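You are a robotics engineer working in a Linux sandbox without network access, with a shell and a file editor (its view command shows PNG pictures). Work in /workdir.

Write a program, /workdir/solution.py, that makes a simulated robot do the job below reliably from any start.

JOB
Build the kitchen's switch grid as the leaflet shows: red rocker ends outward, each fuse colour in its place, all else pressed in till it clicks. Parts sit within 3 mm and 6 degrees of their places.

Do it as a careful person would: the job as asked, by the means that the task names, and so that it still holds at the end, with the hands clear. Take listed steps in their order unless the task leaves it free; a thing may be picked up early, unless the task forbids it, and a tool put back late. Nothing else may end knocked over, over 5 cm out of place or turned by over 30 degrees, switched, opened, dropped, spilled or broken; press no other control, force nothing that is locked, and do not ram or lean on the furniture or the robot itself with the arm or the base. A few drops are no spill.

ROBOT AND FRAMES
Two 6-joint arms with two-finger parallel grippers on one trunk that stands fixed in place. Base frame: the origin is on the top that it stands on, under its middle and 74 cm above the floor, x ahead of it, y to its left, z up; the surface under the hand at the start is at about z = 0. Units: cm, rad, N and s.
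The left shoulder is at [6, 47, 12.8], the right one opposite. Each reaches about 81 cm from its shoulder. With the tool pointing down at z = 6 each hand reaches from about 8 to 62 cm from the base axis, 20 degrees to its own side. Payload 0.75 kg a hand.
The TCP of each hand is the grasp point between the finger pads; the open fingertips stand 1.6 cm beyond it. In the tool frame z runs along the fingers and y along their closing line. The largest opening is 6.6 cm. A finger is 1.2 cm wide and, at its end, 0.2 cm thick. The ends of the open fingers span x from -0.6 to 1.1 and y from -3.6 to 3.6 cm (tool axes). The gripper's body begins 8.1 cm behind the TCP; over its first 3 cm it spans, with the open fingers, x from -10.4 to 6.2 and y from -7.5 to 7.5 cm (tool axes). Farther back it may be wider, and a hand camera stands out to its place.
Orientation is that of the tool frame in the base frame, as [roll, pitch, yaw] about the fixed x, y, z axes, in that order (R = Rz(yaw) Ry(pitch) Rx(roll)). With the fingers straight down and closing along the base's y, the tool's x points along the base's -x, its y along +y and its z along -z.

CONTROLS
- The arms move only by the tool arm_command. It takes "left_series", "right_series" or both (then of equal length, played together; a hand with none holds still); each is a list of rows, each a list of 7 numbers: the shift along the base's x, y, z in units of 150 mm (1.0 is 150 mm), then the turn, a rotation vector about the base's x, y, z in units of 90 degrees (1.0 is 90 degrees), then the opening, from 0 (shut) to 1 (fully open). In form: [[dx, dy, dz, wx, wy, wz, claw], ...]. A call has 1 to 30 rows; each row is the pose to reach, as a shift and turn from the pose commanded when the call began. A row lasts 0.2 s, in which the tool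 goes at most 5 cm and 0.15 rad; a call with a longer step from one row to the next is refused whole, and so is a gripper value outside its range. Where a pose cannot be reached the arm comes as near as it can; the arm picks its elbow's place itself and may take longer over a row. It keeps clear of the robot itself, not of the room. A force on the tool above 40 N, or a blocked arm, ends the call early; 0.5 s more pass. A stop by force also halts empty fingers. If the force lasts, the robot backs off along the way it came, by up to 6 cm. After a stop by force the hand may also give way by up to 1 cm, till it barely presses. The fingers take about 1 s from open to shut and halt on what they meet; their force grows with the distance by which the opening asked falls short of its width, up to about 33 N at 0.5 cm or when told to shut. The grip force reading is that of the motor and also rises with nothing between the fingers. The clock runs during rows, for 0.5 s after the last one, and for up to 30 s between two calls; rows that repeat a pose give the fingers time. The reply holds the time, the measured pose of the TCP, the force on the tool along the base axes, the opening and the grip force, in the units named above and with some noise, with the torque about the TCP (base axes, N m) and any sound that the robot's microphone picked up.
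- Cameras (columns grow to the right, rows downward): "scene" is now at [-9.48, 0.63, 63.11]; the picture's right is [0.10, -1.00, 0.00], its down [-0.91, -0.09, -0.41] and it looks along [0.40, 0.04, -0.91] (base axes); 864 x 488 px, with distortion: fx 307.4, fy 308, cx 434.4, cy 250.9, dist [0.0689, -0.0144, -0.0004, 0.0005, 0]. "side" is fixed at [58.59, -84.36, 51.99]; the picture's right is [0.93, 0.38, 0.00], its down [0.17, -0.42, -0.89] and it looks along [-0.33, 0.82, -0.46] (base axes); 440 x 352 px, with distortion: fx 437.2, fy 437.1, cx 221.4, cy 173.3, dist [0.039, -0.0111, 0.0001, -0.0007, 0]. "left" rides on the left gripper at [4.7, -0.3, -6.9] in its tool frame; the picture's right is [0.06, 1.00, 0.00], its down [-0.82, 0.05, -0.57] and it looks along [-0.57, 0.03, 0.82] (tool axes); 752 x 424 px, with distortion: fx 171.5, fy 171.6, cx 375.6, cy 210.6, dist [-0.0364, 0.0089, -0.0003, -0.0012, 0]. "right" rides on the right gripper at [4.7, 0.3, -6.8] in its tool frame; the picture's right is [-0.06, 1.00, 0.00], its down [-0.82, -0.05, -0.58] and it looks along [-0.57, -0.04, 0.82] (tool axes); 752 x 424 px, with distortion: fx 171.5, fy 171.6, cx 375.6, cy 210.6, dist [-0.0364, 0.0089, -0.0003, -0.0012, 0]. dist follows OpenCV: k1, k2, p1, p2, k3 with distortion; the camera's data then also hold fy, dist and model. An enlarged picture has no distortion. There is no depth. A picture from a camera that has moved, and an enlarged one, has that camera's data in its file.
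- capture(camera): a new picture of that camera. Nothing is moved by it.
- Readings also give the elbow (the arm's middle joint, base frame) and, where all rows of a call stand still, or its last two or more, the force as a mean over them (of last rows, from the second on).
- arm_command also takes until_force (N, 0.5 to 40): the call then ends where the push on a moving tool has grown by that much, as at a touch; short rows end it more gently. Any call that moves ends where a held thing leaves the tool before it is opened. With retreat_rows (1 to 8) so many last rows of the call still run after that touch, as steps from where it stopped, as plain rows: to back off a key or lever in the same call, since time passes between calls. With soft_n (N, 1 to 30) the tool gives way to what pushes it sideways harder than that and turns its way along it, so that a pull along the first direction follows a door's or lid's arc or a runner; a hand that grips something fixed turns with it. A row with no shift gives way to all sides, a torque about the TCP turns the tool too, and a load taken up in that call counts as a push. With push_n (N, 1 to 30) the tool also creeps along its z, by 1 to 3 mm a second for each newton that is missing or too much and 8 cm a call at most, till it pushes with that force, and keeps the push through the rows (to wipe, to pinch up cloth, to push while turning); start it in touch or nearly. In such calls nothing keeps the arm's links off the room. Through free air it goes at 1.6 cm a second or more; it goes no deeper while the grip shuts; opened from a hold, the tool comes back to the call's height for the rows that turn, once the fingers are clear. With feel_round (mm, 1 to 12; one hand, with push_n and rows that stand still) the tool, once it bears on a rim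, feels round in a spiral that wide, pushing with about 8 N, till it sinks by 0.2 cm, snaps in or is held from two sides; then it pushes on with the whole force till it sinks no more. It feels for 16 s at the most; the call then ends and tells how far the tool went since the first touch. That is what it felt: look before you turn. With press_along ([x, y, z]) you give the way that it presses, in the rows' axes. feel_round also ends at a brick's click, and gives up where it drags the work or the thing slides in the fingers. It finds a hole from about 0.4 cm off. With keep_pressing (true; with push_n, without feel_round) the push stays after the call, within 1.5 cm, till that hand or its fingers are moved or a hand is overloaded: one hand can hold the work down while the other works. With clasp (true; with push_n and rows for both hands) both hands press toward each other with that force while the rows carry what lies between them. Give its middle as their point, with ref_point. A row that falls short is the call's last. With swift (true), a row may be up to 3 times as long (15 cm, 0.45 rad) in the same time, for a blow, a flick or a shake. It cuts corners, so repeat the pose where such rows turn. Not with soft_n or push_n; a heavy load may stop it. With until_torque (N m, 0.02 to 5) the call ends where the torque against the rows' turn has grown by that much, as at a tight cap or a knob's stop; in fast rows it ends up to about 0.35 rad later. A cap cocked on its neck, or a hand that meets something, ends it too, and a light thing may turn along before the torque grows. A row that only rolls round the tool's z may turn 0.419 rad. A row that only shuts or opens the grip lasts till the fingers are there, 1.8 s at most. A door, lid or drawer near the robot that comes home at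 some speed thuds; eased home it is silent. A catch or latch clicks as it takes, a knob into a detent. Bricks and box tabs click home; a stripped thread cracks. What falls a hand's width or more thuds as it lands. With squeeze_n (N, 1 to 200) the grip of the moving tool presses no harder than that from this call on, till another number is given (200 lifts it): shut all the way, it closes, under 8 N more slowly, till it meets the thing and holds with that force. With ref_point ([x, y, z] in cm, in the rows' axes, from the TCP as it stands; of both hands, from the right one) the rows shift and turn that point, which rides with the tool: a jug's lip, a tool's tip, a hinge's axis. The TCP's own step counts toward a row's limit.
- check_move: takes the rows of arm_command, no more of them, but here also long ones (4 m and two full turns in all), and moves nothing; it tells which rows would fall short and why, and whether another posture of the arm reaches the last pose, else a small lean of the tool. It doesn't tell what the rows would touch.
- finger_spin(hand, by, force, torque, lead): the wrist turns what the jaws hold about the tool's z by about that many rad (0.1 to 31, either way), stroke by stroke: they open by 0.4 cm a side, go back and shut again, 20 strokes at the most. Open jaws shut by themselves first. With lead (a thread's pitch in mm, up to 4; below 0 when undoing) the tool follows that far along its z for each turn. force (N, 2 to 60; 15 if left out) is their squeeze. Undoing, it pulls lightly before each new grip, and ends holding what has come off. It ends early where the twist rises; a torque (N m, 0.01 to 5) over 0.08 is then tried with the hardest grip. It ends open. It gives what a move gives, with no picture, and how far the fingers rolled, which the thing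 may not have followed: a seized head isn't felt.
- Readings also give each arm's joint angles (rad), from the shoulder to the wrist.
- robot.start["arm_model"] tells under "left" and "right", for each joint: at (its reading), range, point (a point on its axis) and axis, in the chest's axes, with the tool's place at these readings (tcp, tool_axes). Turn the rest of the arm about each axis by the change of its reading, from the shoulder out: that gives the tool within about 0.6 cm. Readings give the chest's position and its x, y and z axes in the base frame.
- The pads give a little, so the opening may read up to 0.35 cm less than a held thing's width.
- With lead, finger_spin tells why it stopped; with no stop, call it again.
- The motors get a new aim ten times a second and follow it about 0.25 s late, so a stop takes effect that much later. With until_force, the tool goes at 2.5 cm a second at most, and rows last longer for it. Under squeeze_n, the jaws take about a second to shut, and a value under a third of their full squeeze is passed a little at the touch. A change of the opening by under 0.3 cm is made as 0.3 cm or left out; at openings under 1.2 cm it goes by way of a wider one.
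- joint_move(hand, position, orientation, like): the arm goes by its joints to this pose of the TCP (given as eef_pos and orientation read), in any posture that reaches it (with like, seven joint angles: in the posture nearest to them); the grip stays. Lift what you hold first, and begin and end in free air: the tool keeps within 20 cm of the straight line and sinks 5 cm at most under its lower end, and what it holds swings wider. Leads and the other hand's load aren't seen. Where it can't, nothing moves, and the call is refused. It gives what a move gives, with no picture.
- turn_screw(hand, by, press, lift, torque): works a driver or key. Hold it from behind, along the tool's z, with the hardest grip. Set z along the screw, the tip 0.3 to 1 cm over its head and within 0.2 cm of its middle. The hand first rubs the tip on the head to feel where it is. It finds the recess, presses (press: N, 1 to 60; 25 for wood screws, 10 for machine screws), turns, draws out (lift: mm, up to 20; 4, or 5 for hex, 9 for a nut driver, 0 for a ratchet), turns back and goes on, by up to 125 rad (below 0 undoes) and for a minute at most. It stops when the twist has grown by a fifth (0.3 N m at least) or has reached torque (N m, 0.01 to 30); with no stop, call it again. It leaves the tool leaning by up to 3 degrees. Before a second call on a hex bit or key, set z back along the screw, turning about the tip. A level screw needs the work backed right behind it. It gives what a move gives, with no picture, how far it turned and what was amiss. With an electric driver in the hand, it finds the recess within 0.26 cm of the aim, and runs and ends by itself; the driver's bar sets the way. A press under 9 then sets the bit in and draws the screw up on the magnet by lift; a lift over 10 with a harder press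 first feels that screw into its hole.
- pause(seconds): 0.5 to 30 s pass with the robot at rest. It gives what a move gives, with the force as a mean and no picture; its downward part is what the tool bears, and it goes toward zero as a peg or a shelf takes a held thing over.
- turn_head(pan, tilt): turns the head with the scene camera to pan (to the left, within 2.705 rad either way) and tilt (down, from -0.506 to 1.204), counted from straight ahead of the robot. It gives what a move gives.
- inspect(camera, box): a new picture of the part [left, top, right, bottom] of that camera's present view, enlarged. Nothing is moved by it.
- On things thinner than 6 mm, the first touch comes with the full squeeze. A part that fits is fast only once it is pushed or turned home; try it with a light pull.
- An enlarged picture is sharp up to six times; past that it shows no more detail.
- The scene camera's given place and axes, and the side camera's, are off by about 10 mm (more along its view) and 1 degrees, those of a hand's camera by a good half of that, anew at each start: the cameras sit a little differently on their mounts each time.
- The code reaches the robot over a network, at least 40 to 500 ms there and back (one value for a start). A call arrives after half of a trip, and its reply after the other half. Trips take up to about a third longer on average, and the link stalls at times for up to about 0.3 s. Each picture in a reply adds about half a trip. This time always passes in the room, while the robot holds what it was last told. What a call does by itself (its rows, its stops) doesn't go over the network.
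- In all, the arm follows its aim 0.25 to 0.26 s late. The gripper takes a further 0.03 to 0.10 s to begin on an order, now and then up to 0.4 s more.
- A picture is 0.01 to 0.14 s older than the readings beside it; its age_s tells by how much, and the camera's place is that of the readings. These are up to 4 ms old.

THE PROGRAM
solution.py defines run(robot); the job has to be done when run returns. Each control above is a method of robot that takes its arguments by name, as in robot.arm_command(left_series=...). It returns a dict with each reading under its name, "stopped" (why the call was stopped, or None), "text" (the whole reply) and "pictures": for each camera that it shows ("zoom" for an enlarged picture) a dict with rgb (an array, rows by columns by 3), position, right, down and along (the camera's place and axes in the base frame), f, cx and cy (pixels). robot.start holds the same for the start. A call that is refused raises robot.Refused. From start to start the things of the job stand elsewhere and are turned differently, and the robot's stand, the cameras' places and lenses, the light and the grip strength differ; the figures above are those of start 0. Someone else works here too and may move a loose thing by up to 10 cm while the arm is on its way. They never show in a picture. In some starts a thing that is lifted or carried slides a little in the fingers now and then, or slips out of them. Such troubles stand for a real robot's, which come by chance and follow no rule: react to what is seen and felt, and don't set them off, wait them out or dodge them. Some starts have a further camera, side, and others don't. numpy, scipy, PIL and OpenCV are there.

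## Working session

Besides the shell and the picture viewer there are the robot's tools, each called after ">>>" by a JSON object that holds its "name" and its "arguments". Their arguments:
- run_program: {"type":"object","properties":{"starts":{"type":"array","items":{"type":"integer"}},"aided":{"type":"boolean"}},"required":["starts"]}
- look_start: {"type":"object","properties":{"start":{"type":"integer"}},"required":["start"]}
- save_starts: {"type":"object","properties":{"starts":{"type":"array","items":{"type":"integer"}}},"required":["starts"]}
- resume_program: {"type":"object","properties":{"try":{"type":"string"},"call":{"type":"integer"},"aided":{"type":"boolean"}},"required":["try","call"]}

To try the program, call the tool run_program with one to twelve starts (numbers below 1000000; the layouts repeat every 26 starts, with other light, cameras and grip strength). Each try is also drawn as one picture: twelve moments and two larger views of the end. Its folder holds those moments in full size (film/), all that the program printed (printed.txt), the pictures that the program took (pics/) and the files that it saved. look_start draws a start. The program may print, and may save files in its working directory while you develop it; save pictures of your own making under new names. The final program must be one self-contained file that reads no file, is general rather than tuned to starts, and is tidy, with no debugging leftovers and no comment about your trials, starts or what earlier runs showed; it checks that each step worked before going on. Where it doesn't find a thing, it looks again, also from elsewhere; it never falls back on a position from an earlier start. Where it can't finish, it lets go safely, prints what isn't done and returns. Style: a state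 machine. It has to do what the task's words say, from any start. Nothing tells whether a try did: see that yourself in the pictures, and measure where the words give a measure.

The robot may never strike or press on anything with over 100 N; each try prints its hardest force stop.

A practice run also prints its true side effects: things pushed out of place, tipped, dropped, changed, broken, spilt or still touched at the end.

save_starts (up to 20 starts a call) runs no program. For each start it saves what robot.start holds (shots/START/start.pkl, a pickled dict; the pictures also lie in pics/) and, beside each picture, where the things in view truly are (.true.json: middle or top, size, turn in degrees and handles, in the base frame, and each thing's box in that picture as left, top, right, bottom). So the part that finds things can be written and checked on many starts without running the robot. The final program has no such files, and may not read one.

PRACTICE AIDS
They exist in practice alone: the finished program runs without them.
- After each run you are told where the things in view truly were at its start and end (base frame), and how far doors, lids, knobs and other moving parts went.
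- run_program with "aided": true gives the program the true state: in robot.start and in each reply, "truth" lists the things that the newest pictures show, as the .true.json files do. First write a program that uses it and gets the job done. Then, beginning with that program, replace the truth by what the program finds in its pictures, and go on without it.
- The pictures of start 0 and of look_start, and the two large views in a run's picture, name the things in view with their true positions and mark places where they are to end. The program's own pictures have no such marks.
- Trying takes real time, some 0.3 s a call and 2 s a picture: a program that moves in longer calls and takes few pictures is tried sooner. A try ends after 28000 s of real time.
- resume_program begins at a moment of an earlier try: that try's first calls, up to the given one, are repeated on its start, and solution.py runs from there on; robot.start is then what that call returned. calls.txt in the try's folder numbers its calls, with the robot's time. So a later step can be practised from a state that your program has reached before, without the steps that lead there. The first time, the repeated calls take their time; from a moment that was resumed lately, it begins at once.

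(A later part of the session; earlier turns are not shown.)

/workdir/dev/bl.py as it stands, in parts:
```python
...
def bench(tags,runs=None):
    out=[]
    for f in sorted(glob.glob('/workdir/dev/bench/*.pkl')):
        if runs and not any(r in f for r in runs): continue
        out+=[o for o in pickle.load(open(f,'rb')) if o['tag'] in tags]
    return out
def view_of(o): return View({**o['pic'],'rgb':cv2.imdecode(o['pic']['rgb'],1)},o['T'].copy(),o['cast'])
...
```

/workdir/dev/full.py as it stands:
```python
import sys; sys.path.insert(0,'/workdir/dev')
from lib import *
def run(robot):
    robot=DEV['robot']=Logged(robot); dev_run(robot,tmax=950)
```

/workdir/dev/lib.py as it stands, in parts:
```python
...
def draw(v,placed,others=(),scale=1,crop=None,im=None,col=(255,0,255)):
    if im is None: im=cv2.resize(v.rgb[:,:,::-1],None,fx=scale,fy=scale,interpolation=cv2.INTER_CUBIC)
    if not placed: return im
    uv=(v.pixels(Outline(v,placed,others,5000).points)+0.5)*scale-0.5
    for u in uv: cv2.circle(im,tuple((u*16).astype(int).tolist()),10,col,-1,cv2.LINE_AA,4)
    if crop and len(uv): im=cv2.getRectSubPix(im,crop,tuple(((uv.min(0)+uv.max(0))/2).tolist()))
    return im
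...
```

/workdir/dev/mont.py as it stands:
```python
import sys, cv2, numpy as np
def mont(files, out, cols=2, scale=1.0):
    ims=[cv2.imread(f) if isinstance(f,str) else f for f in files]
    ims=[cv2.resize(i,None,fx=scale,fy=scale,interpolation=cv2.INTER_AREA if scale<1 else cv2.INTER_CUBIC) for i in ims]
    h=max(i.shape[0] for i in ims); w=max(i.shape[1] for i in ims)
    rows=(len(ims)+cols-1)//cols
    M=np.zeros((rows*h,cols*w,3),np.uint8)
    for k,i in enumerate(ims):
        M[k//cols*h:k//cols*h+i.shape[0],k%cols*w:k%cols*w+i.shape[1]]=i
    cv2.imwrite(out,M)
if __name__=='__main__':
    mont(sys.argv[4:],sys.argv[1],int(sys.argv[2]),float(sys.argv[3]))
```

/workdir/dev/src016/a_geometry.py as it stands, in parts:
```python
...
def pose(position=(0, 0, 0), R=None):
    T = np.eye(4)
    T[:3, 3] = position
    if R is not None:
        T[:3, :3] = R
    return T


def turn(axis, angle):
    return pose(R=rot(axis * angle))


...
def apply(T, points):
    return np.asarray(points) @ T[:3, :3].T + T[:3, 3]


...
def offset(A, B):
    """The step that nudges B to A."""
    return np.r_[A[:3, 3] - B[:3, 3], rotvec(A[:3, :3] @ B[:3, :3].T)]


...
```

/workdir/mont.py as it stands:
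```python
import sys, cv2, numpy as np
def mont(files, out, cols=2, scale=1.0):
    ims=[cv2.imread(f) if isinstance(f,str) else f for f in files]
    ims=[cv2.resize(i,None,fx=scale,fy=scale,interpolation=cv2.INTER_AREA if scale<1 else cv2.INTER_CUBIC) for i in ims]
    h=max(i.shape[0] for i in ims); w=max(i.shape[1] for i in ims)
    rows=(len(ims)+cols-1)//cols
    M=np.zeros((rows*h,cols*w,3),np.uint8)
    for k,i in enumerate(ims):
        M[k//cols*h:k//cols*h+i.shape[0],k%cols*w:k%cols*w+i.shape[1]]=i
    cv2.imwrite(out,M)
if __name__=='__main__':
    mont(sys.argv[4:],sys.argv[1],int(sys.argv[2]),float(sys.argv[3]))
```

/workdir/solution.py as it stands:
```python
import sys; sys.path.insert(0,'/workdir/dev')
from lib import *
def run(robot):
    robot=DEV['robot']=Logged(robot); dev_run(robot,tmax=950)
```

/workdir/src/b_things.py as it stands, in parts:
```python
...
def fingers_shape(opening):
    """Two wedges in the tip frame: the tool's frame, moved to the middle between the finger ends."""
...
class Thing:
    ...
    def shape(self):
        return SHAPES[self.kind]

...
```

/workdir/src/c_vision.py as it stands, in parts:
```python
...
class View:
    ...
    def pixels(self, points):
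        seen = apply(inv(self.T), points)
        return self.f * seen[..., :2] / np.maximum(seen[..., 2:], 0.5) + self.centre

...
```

```bash
cd /workdir && cat dev/lib.py dev/dump.py dev/bl.py; ls dev/bench | head -30; ls dev/bench | wc -l
```

```text
"""loads src/*.py into one namespace for experiments"""
import gzip,glob,sys,os,json,pickle,time
sys.path.insert(0,'/workdir/dev')
for _f in sorted(glob.glob(os.environ.get('SRC','/workdir/src')+'/*.py')):
    exec(compile(open(_f).read(),_f,'exec'),globals())
from mont import mont
def campose(p): return pose(p['position'],Rotation.from_matrix(np.array([p['right'],p['down'],p['along']]).T).as_matrix())
def toolpose(s,h): return pose(s[h+'_eef_pos'],Rotation.from_euler('xyz',s[h+'_orientation']).as_matrix())
def views(run,tags=None):
    d=pickle.load(open(f'/workdir/runs/{run}/log.pkl','rb')); out=[]
    cast={c:colour_cast(p['rgb']) for c,p in d['start']['pictures'].items()}
    for i,l in enumerate(d['log']):
        if l['name']=='inspect' and (tags is None or l['tag'] in tags):
            p=l['reply']['pictures']['zoom']; c=l['args']['camera']; v=View(p,campose(p),cast[c]); v.cam=c; v.tag=l['tag']; v.state=l['state']; v.n=i; v.read=v.T.copy(); out.append(v)
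    return d['start'],out
def truth(n):
    out={}
    for f in glob.glob(f'/workdir/shots/{n}/pics/*.true.json'):
        for t in json.load(open(f))['things']: out[(t['name'],*t['centre'])]=t
    return list(out.values())
def draw(v,placed,others=(),scale=1,crop=None,im=None,col=(255,0,255)):
    if im is None: im=cv2.resize(v.rgb[:,:,::-1],None,fx=scale,fy=scale,interpolation=cv2.INTER_CUBIC)
    if not placed: return im
    uv=(v.pixels(Outline(v,placed,others,5000).points)+0.5)*scale-0.5
    for u in uv: cv2.circle(im,tuple((u*16).astype(int).tolist()),10,col,-1,cv2.LINE_AA,4)
    if crop and len(uv): im=cv2.getRectSubPix(im,crop,tuple(((uv.min(0)+uv.max(0))/2).tolist()))
    return im
def bundle(build,par,vs,free,reaches=(5,3,3,2),prior=0.3):
    """vs: list of [view,T,extra]; build(par,extra)->Shape.  Views sharing the same list object for T share the pose."""
    par=dict(par); p0=dict(par); nf=len(free)
    keys=[]; [keys.append(id(x[1])) for x in vs if id(x[1]) not in keys]
    for reach in reaches:
        M=[]
        for v,Tb,ex in vs:
            T=Tb[0]; S=build(par,ex); o=Outline(v,[(S,T)],(),3000); found,across,worth=o.search(v,np.eye(4),reach); P=apply(inv(T),o.points)
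            raw=lambda Sh: np.array([[s.corners[a],s.corners[b]] for s in Sh.solids for a,b,_,_ in s.edges])
            E=raw(S); L=E[:,1]-E[:,0]; t=(((P[:,None]-E[None,:,0])*L).sum(2)/(L*L).sum(1).clip(1e-9)).clip(0,1)
            e=np.linalg.norm(E[None,:,0]+t[...,None]*L-P[:,None],axis=2).argmin(1); t=t[np.arange(len(P)),e][:,None]; D=[]
            for k in free:
                q=dict(par); q[k]+=1e-3; dE=(raw(build(q,ex))-E)/1e-3; D.append(dE[e,0]*(1-t)+dE[e,1]*t)
            planes=across@v.T[:3,:2].T-((found-v.centre)/v.f*across).sum(1)[:,None]*v.T[:3,2]
            M.append((P,np.array(D).reshape(nf,len(P),3),planes,worth))
        x=np.zeros(nf)
        for it in range(4):
            H=np.eye(nf+6*len(keys))*1e-3; b=np.zeros(len(H)); R=[]; done=set()
            for (v,Tb,ex),(P,D,planes,worth) in zip(vs,M):
                T=Tb[0]; j=keys.index(id(Tb)); W=apply(T,P+np.tensordot(x,D,1)); eye=v.T[:3,3]
                G=planes*(v.f/((W-eye)@v.T[:3,2]))[:,None]; r=-(G*(W-eye)).sum(1)
                J=np.c_[((D@T[:3,:3].T)*G).sum(2).T,G,np.cross(W-T[:3,3],G)]
                w=worth/(1+(r/max(0.6,reach/(1.2+it)))**2)**2
                ix=np.r_[:nf,nf+6*j:nf+6*j+6]; H[np.ix_(ix,ix)]+=J.T@(J*w[:,None]); b[ix]+=J.T@(w*r); R.append(float((worth*np.exp(-r*r/2)).mean()))
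                if len(Tb)>1 and j not in done:
                    done.add(j); s=slice(nf+6*j,nf+6*j+6); I=np.diag(1/np.square(Tb[2])); H[s,s]+=I; b[s]+=I@offset(Tb[1],T)
            H[:nf,:nf]+=np.eye(nf)/prior**2; b[:nf]+=(np.array([p0[k]-par[k] for k in free])-x)/prior**2
            d=np.linalg.solve(H,b); x+=d[:nf]; done=set()
            for v,Tb,ex in vs:
                j=keys.index(id(Tb))
                if j not in done: Tb[0]=nudged(Tb[0],d[nf+6*j:nf+6*j+6]); done.add(j)
        for k,dx in zip(free,x): par[k]+=dx
    sd=np.sqrt(np.diag(np.linalg.inv(H)))[:nf]
    print(' '.join(f'{k}={par[k]:.3f}({s:.3f})' for k,s in zip(free,sd)),'| sup',np.round(R,2)[:24])
    return par
np.set_printoptions(precision=3,suppress=True,linewidth=200)
class Logged:
    """wraps the robot and keeps calls and replies (without the pixels)"""
    def __init__(s,robot): s._r=robot; s.start=robot.start; s.Refused=robot.Refused; s.log=[]; s.t=robot.start.get('time_s',0)
    def __getattr__(s,name):
        def call(**k):
            r=getattr(s._r,name)(**k); q=dict(r); s.t=r.get('time_s',s.t)
            if r.get('pictures'): q['pictures']={c:{**p,'rgb':cv2.imencode('.png',p['rgb'],[cv2.IMWRITE_PNG_COMPRESSION,1])[1]} for c,p in r['pictures'].items()}
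            s.log.append(dict(name=name,args=k,reply=q)); return r
        return call
    def save(s): pickle.dump(dict(start=s.start,log=s.log),open('log.pkl','wb'))
class End(BaseException): pass
class Replay:
    class Refused(Exception): pass
    def __init__(s,run):
        d=pickle.load(open(f'/workdir/runs/{run}/log.pkl','rb')); s.start=d['start']; s.log=d['log']; s.i=0; s.t=0
    def __getattr__(s,name):
        def call(**k):
            if s.i>=len(s.log): raise End('log ends')
            l=s.log[s.i]
            if l['name']!=name: raise End(f'call {s.i}: {name} but log has {l["name"]}')
            s.i+=1; r=dict(l['reply']); s.t=r.get('time_s',s.t)
            if r.get('pictures'): r['pictures']={c:{**p,'rgb':cv2.imdecode(p['rgb'],1)} for c,p in r['pictures'].items()}
            return r
        return call
DEV=dict(n=0,robot=None,pics=True)
def dev_picture(view,placed,others,tag):
    if DEV['pics']:
        DEV['n']+=1; cv2.imwrite('d%03d_%s.jpg'%(getattr(DEV['robot'],'count',DEV['n']),tag),draw(view,placed,others))
def dev_plan(p):
    tip=p.part.T@p.grip.T; end=p.goal@p.grip.T; a=lambda T:np.degrees(np.arccos(min(1,-T[2,2])))*np.sign(-T[2,0]+1e-9)
    print('  PLAN',p.arm.hand,p.part.kind,p.part.middle.round(1),'tilt %d'%np.degrees(lean(p.part.T)),'w%.1f slant %d -> %d'%(p.grip.width,a(tip),a(end)),'seat' if p.seat else 'spot',p.goal[:3,3].round(1),'cost %.1f'%p.cost)
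Logged.count=property(lambda s:len(s.log)+s.__dict__.get('base',0))
def checkpoint(job,state,robot):
    hs=[job,job.world,*job.arms]
    for h in hs: h.robot=None
    with gzip.open('ck%03d.pkl'%robot.count,'wb',1) as f: pickle.dump((job,state.__name__),f)
    for h in hs: h.robot=robot
def restore(path,robot):
    job,name=pickle.load((gzip.open if open(path,'rb').read(2)==b'\x1f\x8b' else open)(path,'rb'))
    for h in [job,job.world,*job.arms]: h.robot=robot
    if job.plan and hasattr(job.plan.grip,'T'):
        same=[g for g in grips_for(job.plan.part.kind) if np.allclose(g.T,job.plan.grip.T)]
        if same: job.plan.grip=same[0]
    return job,getattr(job,name)
NAME={'switch module':'switch','fuse holder':'holder','cable grommet':'grommet','fuse carrier':'fuse'}
class Pics:
    def __init__(s,pics): s.pics=list(pics)
    def inspect(s,**k): return {'pictures':{'zoom':s.pics.pop(0)}}
def cached(n):
    d=pickle.load(open(f'/workdir/dev/cache/{n:02d}.pkl','rb')); w=d['job'].world; w.barred=w.barred.astype(np.float32); w.backdrop=w.backdrop.astype(np.float32)
    w.misses,w.fumbles,w.loose=[],[],[]; w.stands=[(STAND,raised(w.large[k].T,-w.LARGE[k][0])) for k in ('frame','plate')]
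    for t in w.large.values(): t.sure=False
    w.robot=Pics(d['pics']); tr=d['truth']; sh=w.housing.middle-[t['centre'] for t in tr if 'housing' in t['name']][0]; sh[2]=0
    order=iter(['brown','red','brown','black']); out=[]
    for t in tr:
        if t['name'] in NAME:
            k=NAME[t['name']]; out.append(dict(t,kind=k if k!='fuse' else next(order)+' fuse',c=t['centre']+sh))
    return d['job'],[View(p,w.camera,w.cast) for p in d['pics']],out

def dev_trouble(e):
    import traceback
    print('TROUBLE',type(e).__name__)
    if not isinstance(e,Trouble): traceback.print_exc(file=sys.stdout); DEV['bugs']=DEV.get('bugs',0)+1
def dev_run(robot,job=None,state=None,until=lambda job,state:False,tmax=1500,every=('choose','line_up','lay_plate','recover')):
    cv2.setNumThreads(1); t0=robot.t
    try:
        if job is None: job=Job(robot); state=job.begin
        while state and robot.t-t0<tmax and DEV.get('bugs',0)<4 and not until(job,state):
            print(f'[{robot.count} {robot.t:.0f}s cpu{time.process_time():.0f}] {state.__name__}')
            if state.__name__ in every: checkpoint(job,state,robot)
            state=job.step(state)
        if not state: job.finish()
    finally: robot.save(); print(' \n'*900)
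    return job
# replays a run (SRC = its code) and keeps the inputs of the vision steps
import sys; sys.path.insert(0,'/workdir/dev')
import lib,copy,io,contextlib
from lib import *
run=sys.argv[1]; DEV['pics']=False
rp=Replay(run); out=[]
job=Job(rp); state=job.begin
last={}
ol=Arm.look
def look(arm,*a,**k):
    v=ol(arm,*a,**k); last['view']=v; last['call']=rp.i-1; return v
Arm.look=look
def snap(tag,arm,**k):
    w=job.world; v=last['view']; l=rp.log[last['call']]['reply']
    out.append(dict(tag=tag,run=run,call=last['call'],pic={**l['pictures']['zoom']},cast=arm.cast,T=v.T.copy(),tip=arm.tip,width=arm.width,truth=l.get('truth'),
        held=copy.copy(arm.held) and Thing(arm.held.kind,arm.held.T.copy(),arm.held.sure),large={k:Thing(t.kind,t.T.copy()) for k,t in w.large.items()},seated=w.seated(),
        loose=[Thing(t.kind,t.T.copy(),t.sure) for t in w.loose],goal=job.plan.goal.copy(),seat=copy.copy(job.plan.seat),grip=copy.copy(job.plan.grip),pick=last.get('pick'),held0=last.get('held0'),**k))
def wrap(cls,name,pre):
    f=getattr(cls,name)
    def g(s,*a,**k):
        pre(s,*a,**k); return f(s,*a,**k)
    g.__name__=name; setattr(cls,name,g)
wrap(Job,'check_hold',lambda s,view:snap('hold',s.arm))
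wrap(Job,'sight_seat',lambda s,view:snap('sight',s.arm))
wrap(World,'examine',lambda s,view,part,hand:job.plan and snap('examine',job.arm,part=Thing(part.kind,part.T.copy(),part.sure)))
f0=Job.check_seat
def check_seat(s):
    w=s.world; loose=list(w.loose); large=dict(w.large); r=f0(s); a,b=w.loose,w.large; w.loose,w.large=loose,large; snap('seat',s.arm); w.loose,w.large=a,b; return r
Job.check_seat=check_seat
g0=Job.grasp
def grasp(s):
    r=g0(s)
    if s.arm.held: last['pick']=rp.i; last['held0']=s.arm.held.T.copy()
    return r
Job.grasp=grasp
cv2.setNumThreads(1)
try:
    with contextlib.redirect_stdout(io.StringIO()):
        while state: state=job.step(state)
except End as e: print(run,e)
pickle.dump(out,open(f'dev/bench/{run}.pkl','wb')); print(run,rp.i,len(rp.log),collections.Counter(o['tag'] for o in out))
# bench loader
import sys; sys.path.insert(0,'/workdir/dev')
from lib import *
cv2.setNumThreads(1); DEV['pics']=False
def bench(tags,runs=None):
    out=[]
    for f in sorted(glob.glob('/workdir/dev/bench/*.pkl')):
        if runs and not any(r in f for r in runs): continue
        out+=[o for o in pickle.load(open(f,'rb')) if o['tag'] in tags]
    return out
def view_of(o): return View({**o['pic'],'rgb':cv2.imdecode(o['pic']['rgb'],1)},o['T'].copy(),o['cast'])
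def true_near(o,kind,point):
    """truth entry of this kin nearest to a world point, and the shift world - true"""
    tr=o['truth'] or []
    h=[t for t in tr if 'housing' in t['name']]
    key={'switch':'switch module','holder':'fuse holder','grommet':'grommet','frame':'frame','plate':'plate'}.get(kind,'carrier')
    c=[t for t in tr if key in t['name']]
    if not h or not c: return None,None
    sh=o['large']['housing'].middle-h[0]['centre']; sh[2]=0
    return min(c,key=lambda t:np.linalg.norm(t['centre']+sh-point)),sh
016_start57.pkl
016_start63.pkl
016_start67.pkl
016_start68.pkl
4
```

```bash
cd /workdir && cat dev/mock.sh dev/sum.py dev/e2.py dev/q3.py; grep -h "hold sup" runs/016_*/printed.txt | awk '{print $3}' | sort -n | tr '\n' ' '
```

```text
export OMP_NUM_THREADS=1; cd /workdir/dev
python mock.py $1 $(seq 0 12) > /tmp/a.log 2>&1 & python mock.py $1 $(seq 13 25) > /tmp/b.log 2>&1; wait; cat /tmp/a.log /tmp/b.log
# one line per state sequence + troubles
import sys,re
for run in sys.argv[1:]:
    L=open(f'/workdir/runs/{run}/printed.txt').read().split('\n'); print('==',run); line=''
    for i,l in enumerate(L):
        m=re.match(r'\[(\d+) (\d+)s cpu\d+\] (\w+)',l)
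        if m:
            s=m[3]
            if s=='choose': print(line); line=f'{m[1]} {m[2]}s'
            else: line+=' '+dict(approach='A',grasp='G',line_up='L',insert='I',push_home='P',set_down='D',recover='REC').get(s,s)
        elif l.startswith('  PLAN'): w=l.split(); line+='('+w[1][0]+' '+w[2]+' t'+re.search(r'tilt (\d+)',l)[1]+' '+re.search(r'(w\S+) slant (\S+) -> (\S+)',l).expand(r'\1 \2>\3')+')'
        elif l.startswith('    peck') and ' 0.5 ' in l[:14]: line+='.'
        elif l.startswith('    felt'): line+='f'
        elif 'heard: snap' in l: line+='*'
        elif l.startswith('TROUBLE'): line+=' <'+L[i-1][:60]+'>'
        elif l.startswith('    width'):
            w=l.split()
            if not -0.4<float(w[1])-float(w[3])<0.3: line+='w'+w[1]
    print(line)
# examine results against truth; prints only the doubtful ones
from bl import *
import io,contextlib
kinds=[a for a in sys.argv[1:] if not a[0].isdigit()]
B=[o for o in bench(['examine'],[a for a in sys.argv[1:] if a[0].isdigit()]) if o['part'].kind not in World.LARGE and (not kinds or any(k in o['part'].kind for k in kinds))]
class W(World):
    def __init__(s,o): s.large=o['large']; s._s=o['seated']; s.loose=[t for t in o['loose'] if np.linalg.norm(t.middle-o['part'].middle)>0.01]
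    def seated(s): return s._s
E=[];ims=[]
for o in B:
    v=view_of(o); w=W(o); part=Thing(o['part'].kind,o['part'].T.copy(),o['part'].sure); tip=o['tip']; hand=[(fingers_shape(round(o['width'],2)),tip)]
    with contextlib.redirect_stdout(io.StringIO()) as f: ok=w.examine(v,part,hand)
    t,sh=true_near(o,part.kind,part.middle)
    line=[l for l in f.getvalue().split('\n') if 'examine' in l][0]
    e=lambda p:10*(p.middle-t['centre']-sh) if t else np.zeros(3)
    cam=v.T[:3,3]-part.middle; tilt=np.degrees(lean(part.T)); err=e(part); E.append((*err,float(line.split('sup')[1][:4])))
    if not ok or abs(err[2])>1.5 or np.hypot(*err[:2])>5 or (t and abs(tilt-t['tilt'])>5):
        print(o['run'][-2:],'%4d'%o['call'],'OK ' if ok else 'BAD','cam el %2d'%np.degrees(np.arcsin(cam[2]/np.linalg.norm(cam))),'true tilt',t and t['tilt'],'was',e(o['part']).round(1),'now',err.round(1),line[11:line.index('[')])
        ims.append(cv2.getRectSubPix(draw(v,[part],hand,2),(480,400),tuple((2*v.pixels(part.middle)).tolist())))
print(len(E),np.percentile(np.abs(E),[50,90],axis=0).round(2))
if ims: mont(ims[:12],'/workdir/v/a.png',4,0.8)
# housing fit in the plate views
from bl import *
B=[o for o in bench(['sight']) if o['seat'].kind==(sys.argv[1] if len(sys.argv)>1 else 'plate') and o['held']]
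Z={s.kind:s.poses[0][2,3] for st in leaflet() for s in st}
for o in B:
    v=view_of(o); H=o['large']['housing']
    seated=[Thing(s.kind,pose((*s.T[:2,3],Z[s.kind]),s.T[:3,:3])) for s in o['seated']]
    hand=[(fingers_shape(round(o['width'],2)),o['tip']),(SHAPES[o['held'].kind],o['tip']@o['held'].T)]
    out=[]
    for things,white,most in (([H,*seated],WHITE,2500),([H,*seated],SHADED,2500)):
        v.white=white
        if not things: continue
        others=[t for t in [H,*seated] if t not in things]+hand; best=None; rng=np.random.default_rng(0)
        for a in range(6):
            d=np.r_[rng.normal(size=2)*0.2,0,0,0,rng.normal()*0.01]*(a>0); M=nudged(H.T,d)@inv(H.T)
            f=Fit(v,[(t.shape,M@t.T) for t in things],M@H.T,[(s,M@T) if k<len(others)-2 else (s,T) for k,(s,T) in enumerate(others)],(12,8,6,3,2,2),(.3,.3,.1,.006,.006,.02),most)
            if best is None or f.support>best.support: best=f
        out.append('sup %.2f n %3d '%(best.support,best.count)+str((offset(best.T,H.T)*(10,10,10,57,57,57)).round(1)))
    print(o['run'][-2:],o['call'],'h %.1f'%((o['tip']@o['held'].T)[2,3]-o['goal'][2,3]),' | '.join(out))
0.11 0.14 0.14 0.15 0.15 0.15 0.15 0.16 0.19 0.19 0.20 0.21 0.21 0.22 0.22 0.23 0.23 0.23 0.23 0.23 0.24 0.25 0.25 0.25 0.25 0.26 0.26 0.27 0.27 0.27 0.27 0.27 0.27 0.28 0.29 0.29 0.29 0.30 0.30 0.30 0.30 0.31 0.31 0.31 0.31 0.31 0.31 0.32 0.32 0.33 0.33 0.33 0.33 0.33 0.34 0.34 0.34 0.34 0.34 0.34 0.35 0.35 0.35 0.36 0.36 0.36 0.36 0.36 0.37 0.38 0.38 0.39 0.39 0.39 0.39 0.39 0.40 0.40 0.40 0.40 0.40 0.40 0.40 0.41 0.41 0.41 0.41 0.41 0.41 0.41 0.41 0.41 0.41 0.41 0.42 0.42 0.42 0.42 0.42 0.43 0.43 0.43 0.43 0.43 0.43 0.43 0.44 0.44 0.44 0.45 0.45 0.45 0.45 0.45 0.45 0.45 0.45 0.46 0.46 0.46 0.46 0.46 0.46 0.46 0.46 0.47 0.47 0.47 0.47 0.47 0.47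 0.47 0.47 0.47 0.47 0.47 0.48 0.48 0.48 0.48 0.48 0.48 0.48 0.48 0.49 0.49 0.49 0.49 0.50 0.50 0.50 0.50 0.50 0.50 0.50 0.50 0.50 0.50 0.50 0.50 0.51 0.51 0.51 0.52 0.52 0.52 0.52 0.52 0.52 0.52 0.53 0.53 0.53 0.53 0.53 0.53 0.53 0.54 0.54 0.54 0.54 0.54 0.55 0.55 0.55 0.55 0.55 0.56 0.56 0.56 0.56 0.56 0.56 0.57 0.57 0.57 0.58 0.58 0.58 0.58 0.58 0.59 0.59 0.59 0.59 0.59 0.60 0.60 0.60 0.61 0.62 0.62 0.62 0.63 0.63 0.64 0.64 0.64 0.64 0.64 0.65 0.65 0.65 0.66 0.66 0.66 0.66 0.67 0.67 0.67 0.68 0.68 0.69 0.69 0.69 0.70 0.70 0.70 0.70 0.72 
```

```bash
cd /workdir && cat > dev/h4.py <<'EOF'
# hold fits: support with WHITE and SHADED, and on an empty/wrong pose
from bl import *
B=bench(['hold'],sys.argv[1:])
rows=[];ims=[]
for o in B:
    if o['width']<0.6: continue
    v=view_of(o); tip=o['tip']; held=o['held']
    others=[(fingers_shape(round(o['width'],2)),tip),*o['large'].values(),*o['seated'],*o['loose']]
    axes=np.kron(np.eye(2),tip[:3,:3]); give=axes@np.diag(IN_FINGERS**-2)@axes.T
    out=[]
    for white in (WHITE,SHADED):
        v.white=white
        f=lambda T:Fit(v,[(held.shape,tip@T)],tip@T,others,(9,6,3,2),give,500)
        a=f(held.T); wrong=f(pose((0,0,0.9))@turn(EY,0.6)@held.T)
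        out.append((a,wrong))
    rows.append((held.kind,out[0][0].support,out[1][0].support,out[0][1].support,out[1][1].support))
    if out[0][0].support<0.27:
        print(o['run'][-2:],o['call'],held.kind,'white %.2f shaded %.2f wrong %.2f %.2f'%rows[-1][1:],(offset(out[0][0].T,out[1][0].T)*(10,10,10,57,57,57)).round(1))
        ims.append(cv2.getRectSubPix(draw(v,[(held.shape,out[1][0].T)],others[:1],2),(480,400),tuple((2*v.pixels(apply(out[1][0].T,held.shape.middle))).tolist())))
for k in sorted({r[0] for r in rows}):
    a=np.array([r[1:] for r in rows if r[0]==k]); print(k,len(a),np.percentile(a,[0,10,50,90],axis=0).T.round(2).tolist())
mont(ims[:20],'/workdir/v/a.png',5,0.7)
EOF
cd dev && OMP_NUM_THREADS=1 python h4.py
```

```text
57 305 red fuse white 0.20 shaded 0.26 wrong 0.09 0.09 [-0.   0.  -0.  -0.  -0.1 -0. ]
63 65 grommet white 0.23 shaded 0.23 wrong 0.16 0.16 [0. 0. 0. 0. 0. 0.]
63 211 switch white 0.15 shaded 0.15 wrong 0.09 0.11 [-0.4 -0.2 -2.3 -0.7  0.3  0. ]
63 213 switch white 0.15 shaded 0.13 wrong 0.08 0.11 [-0.3  0.1 -1.9 -1.1  0.3  0. ]
63 215 switch white 0.11 shaded 0.18 wrong 0.10 0.12 [-0.3 -0.  -1.6 -0.3  0.3  0. ]
63 367 brown fuse white 0.23 shaded 0.24 wrong 0.08 0.08 [ 0. -0.  0. -0.  0. -0.]
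63 369 brown fuse white 0.24 shaded 0.25 wrong 0.07 0.07 [-0.  0.  0.  0.  0. -0.]
63 381 brown fuse white 0.22 shaded 0.27 wrong 0.07 0.08 [ 0.2  0.1 -0.1  0.1 -0.7  0.1]
63 401 red fuse white 0.09 shaded 0.09 wrong 0.04 0.04 [0. 0. 0. 0. 0. 0.]
63 403 red fuse white 0.14 shaded 0.14 wrong 0.02 0.02 [0. 0. 0. 0. 0. 0.]
63 436 red fuse white 0.22 shaded 0.31 wrong 0.03 0.04 [-0.2 -0.   0.3 -0.1 -0.2  0.1]
63 438 red fuse white 0.27 shaded 0.30 wrong 0.08 0.08 [-0.1  0.   0.1 -0.1 -0.  -0. ]
63 440 red fuse white 0.23 shaded 0.26 wrong 0.10 0.11 [-0.2 -0.1  0.3 -0.1  0.1 -0. ]
67 352 brown fuse white 0.22 shaded 0.22 wrong 0.03 0.03 [ 0.  0.  0.  0. -0.  0.]
67 392 red fuse white 0.15 shaded 0.16 wrong 0.06 0.06 [ 0.1  0.1  0.  -0.   0.  -0. ]
67 394 red fuse white 0.16 shaded 0.19 wrong 0.06 0.07 [ 0.  0. -0.  0.  0. -0.]
67 408 brown fuse white 0.12 shaded 0.12 wrong 0.13 0.13 [0. 0. 0. 0. 0. 0.]
67 419 brown fuse white 0.27 shaded 0.30 wrong 0.07 0.06 [-0.  -0.   0.1 -0.1  0.1  0. ]
67 421 brown fuse white 0.27 shaded 0.28 wrong 0.09 0.09 [-0.  0.  0. -0. -0. -0.]
68 128 switch white 0.26 shaded 0.30 wrong 0.24 0.26 [-0.1  0.9  0.8 -0.9  0.1  0. ]
68 333 holder white 0.19 shaded 0.19 wrong 0.13 0.05 [-0.2  0.6  1.  -0.8 -0.7  0. ]
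68 373 brown fuse white 0.11 shaded 0.11 wrong 0.12 0.12 [0. 0. 0. 0. 0. 0.]
68 384 brown fuse white 0.17 shaded 0.17 wrong 0.21 0.21 [ 0.   0.   0.1  0.  -0.   0. ]
68 386 brown fuse white 0.17 shaded 0.17 wrong 0.20 0.20 [ 0.  -0.   0.1  0.  -0.  -0. ]
68 398 brown fuse white 0.23 shaded 0.23 wrong 0.06 0.06 [-0.  0.  0. -0.  0.  0.]
68 411 brown fuse white 0.16 shaded 0.16 wrong 0.15 0.15 [0. 0. 0. 0. 0. 0.]
68 494 red fuse white 0.23 shaded 0.23 wrong 0.25 0.25 [0. 0. 0. 0. 0. 0.]
black fuse 14 [[0.34, 0.35, 0.46, 0.55], [0.34, 0.35, 0.46, 0.56], [0.14, 0.14, 0.16, 0.2], [0.14, 0.14, 0.17, 0.2]]
brown fuse 37 [[0.11, 0.17, 0.3, 0.41], [0.11, 0.17, 0.31, 0.41], [0.03, 0.03, 0.09, 0.15], [0.03, 0.03, 0.09, 0.15]]
frame 16 [[0.44, 0.48, 0.59, 0.67], [0.66, 0.67, 0.71, 0.75], [0.05, 0.09, 0.12, 0.13], [0.1, 0.12, 0.15, 0.18]]
grommet 21 [[0.23, 0.34, 0.56, 0.67], [0.23, 0.58, 0.64, 0.68], [0.13, 0.16, 0.29, 0.35], [0.15, 0.2, 0.33, 0.39]]
holder 51 [[0.19, 0.43, 0.53, 0.66], [0.19, 0.39, 0.55, 0.64], [0.1, 0.11, 0.16, 0.22], [0.05, 0.12, 0.21, 0.28]]
plate 20 [[0.33, 0.42, 0.49, 0.57], [0.54, 0.54, 0.7, 0.72], [0.05, 0.06, 0.08, 0.12], [0.07, 0.08, 0.1, 0.14]]
red fuse 15 [[0.09, 0.14, 0.23, 0.35], [0.09, 0.15, 0.3, 0.35], [0.02, 0.03, 0.09, 0.22], [0.02, 0.04, 0.09, 0.22]]
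switch 66 [[0.11, 0.3, 0.42, 0.63], [0.13, 0.32, 0.52, 0.58], [0.06, 0.09, 0.2, 0.29], [0.07, 0.1, 0.2, 0.3]]
```

View /workdir/v/a.png

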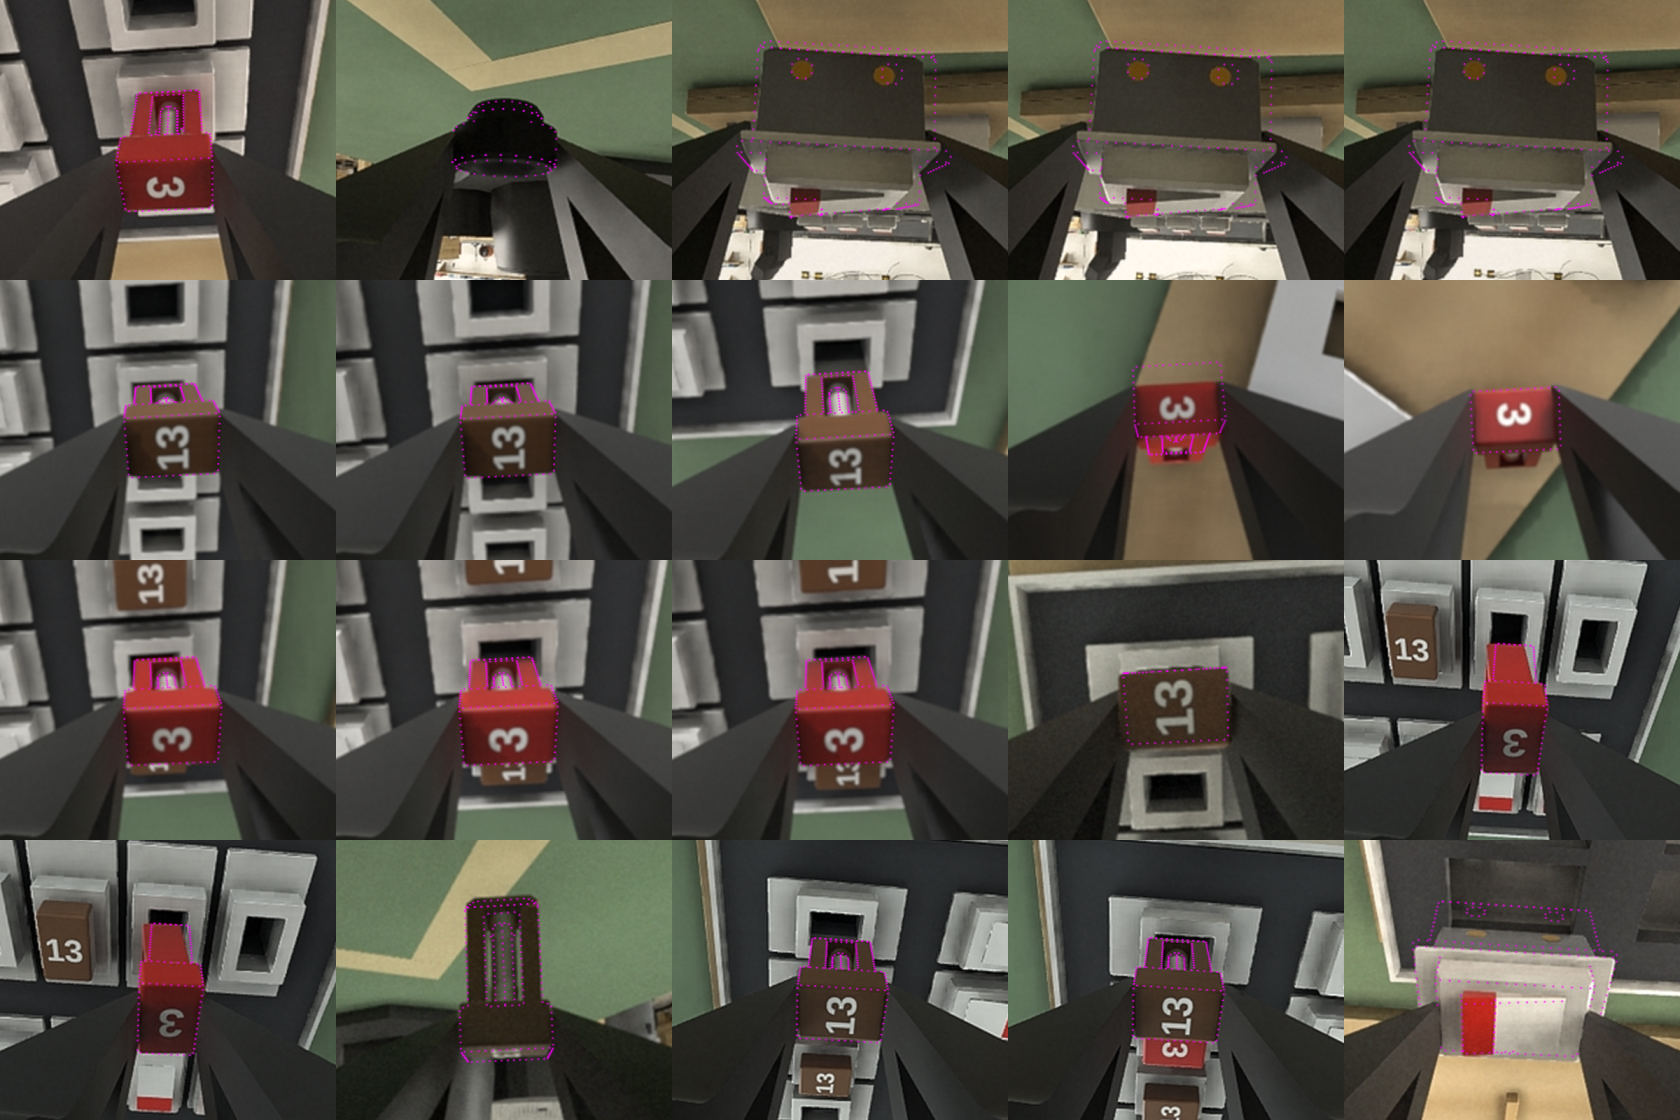

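```bash
cd /workdir && time bash dev/mock.sh 2>&1 | tail -40
```

```text
0 t 577 calls 368 cpu 13 picks 29 looks 1 the switch grid is built
1 t 592 calls 379 cpu 13 picks 27 looks 0 the switch grid is built
2 t 553 calls 364 cpu 10 picks 26 looks 0 the switch grid is built
3 t 507 calls 316 cpu 8 picks 22 looks 2 the switch grid is built
4 t 642 calls 404 cpu 11 picks 30 looks 1 the switch grid is built
5 t 542 calls 352 cpu 7 picks 25 looks 0 the switch grid is built
6 t 479 calls 305 cpu 7 picks 21 looks 0 the switch grid is built
7 t 656 calls 409 cpu 16 picks 30 looks 2 the switch grid is built
8 t 512 calls 336 cpu 7 picks 23 looks 0 the switch grid is built
9 t 601 calls 380 cpu 11 picks 28 looks 0 the switch grid is built
10 t 552 calls 353 cpu 8 picks 24 looks 2 the switch grid is built
11 t 599 calls 381 cpu 10 picks 27 looks 2 the switch grid is built
12 t 560 calls 358 cpu 8 picks 25 looks 0 the switch grid is built
13 t 593 calls 389 cpu 12 picks 28 looks 0 the switch grid is built
14 t 507 calls 322 cpu 10 picks 22 looks 1 the switch grid is built
15 t 576 calls 364 cpu 11 picks 25 looks 0 the switch grid is built
   146 approach HIT 0.2 at [18.3 43.6  3.8][32. 13. 11.][18. 44.  4.]
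16 t 707 calls 431 cpu 17 picks 33 looks 1 the switch grid is built
17 t 531 calls 335 cpu 8 picks 22 looks 0 the switch grid is built
18 t 627 calls 390 cpu 12 picks 29 looks 0 the switch grid is built
19 t 555 calls 356 cpu 10 picks 25 looks 2 the switch grid is built
20 t 641 calls 407 cpu 12 picks 30 looks 0 the switch grid is built
21 t 709 calls 440 cpu 20 picks 37 looks 1 the switch grid is built
22 t 604 calls 379 cpu 8 picks 27 looks 0 the switch grid is built
23 t 616 calls 390 cpu 12 picks 28 looks 0 the switch grid is built
24 t 606 calls 383 cpu 13 picks 29 looks 0 the switch grid is built
25 t 628 calls 396 cpu 13 picks 30 looks 0 the switch grid is built
real	2m42.800s
user	4m51.850s
sys	0m2.743s
```

```bash
cd /workdir && rm -rf dev/src017 && cp -r src dev/src017 && sed -i 's/tmax=950/tmax=1200/' dev/full.py && cp dev/full.py solution.py; df -h /workdir | tail -1
```

```text
/dev/vda        252G  7.6G   74G  10% /
```

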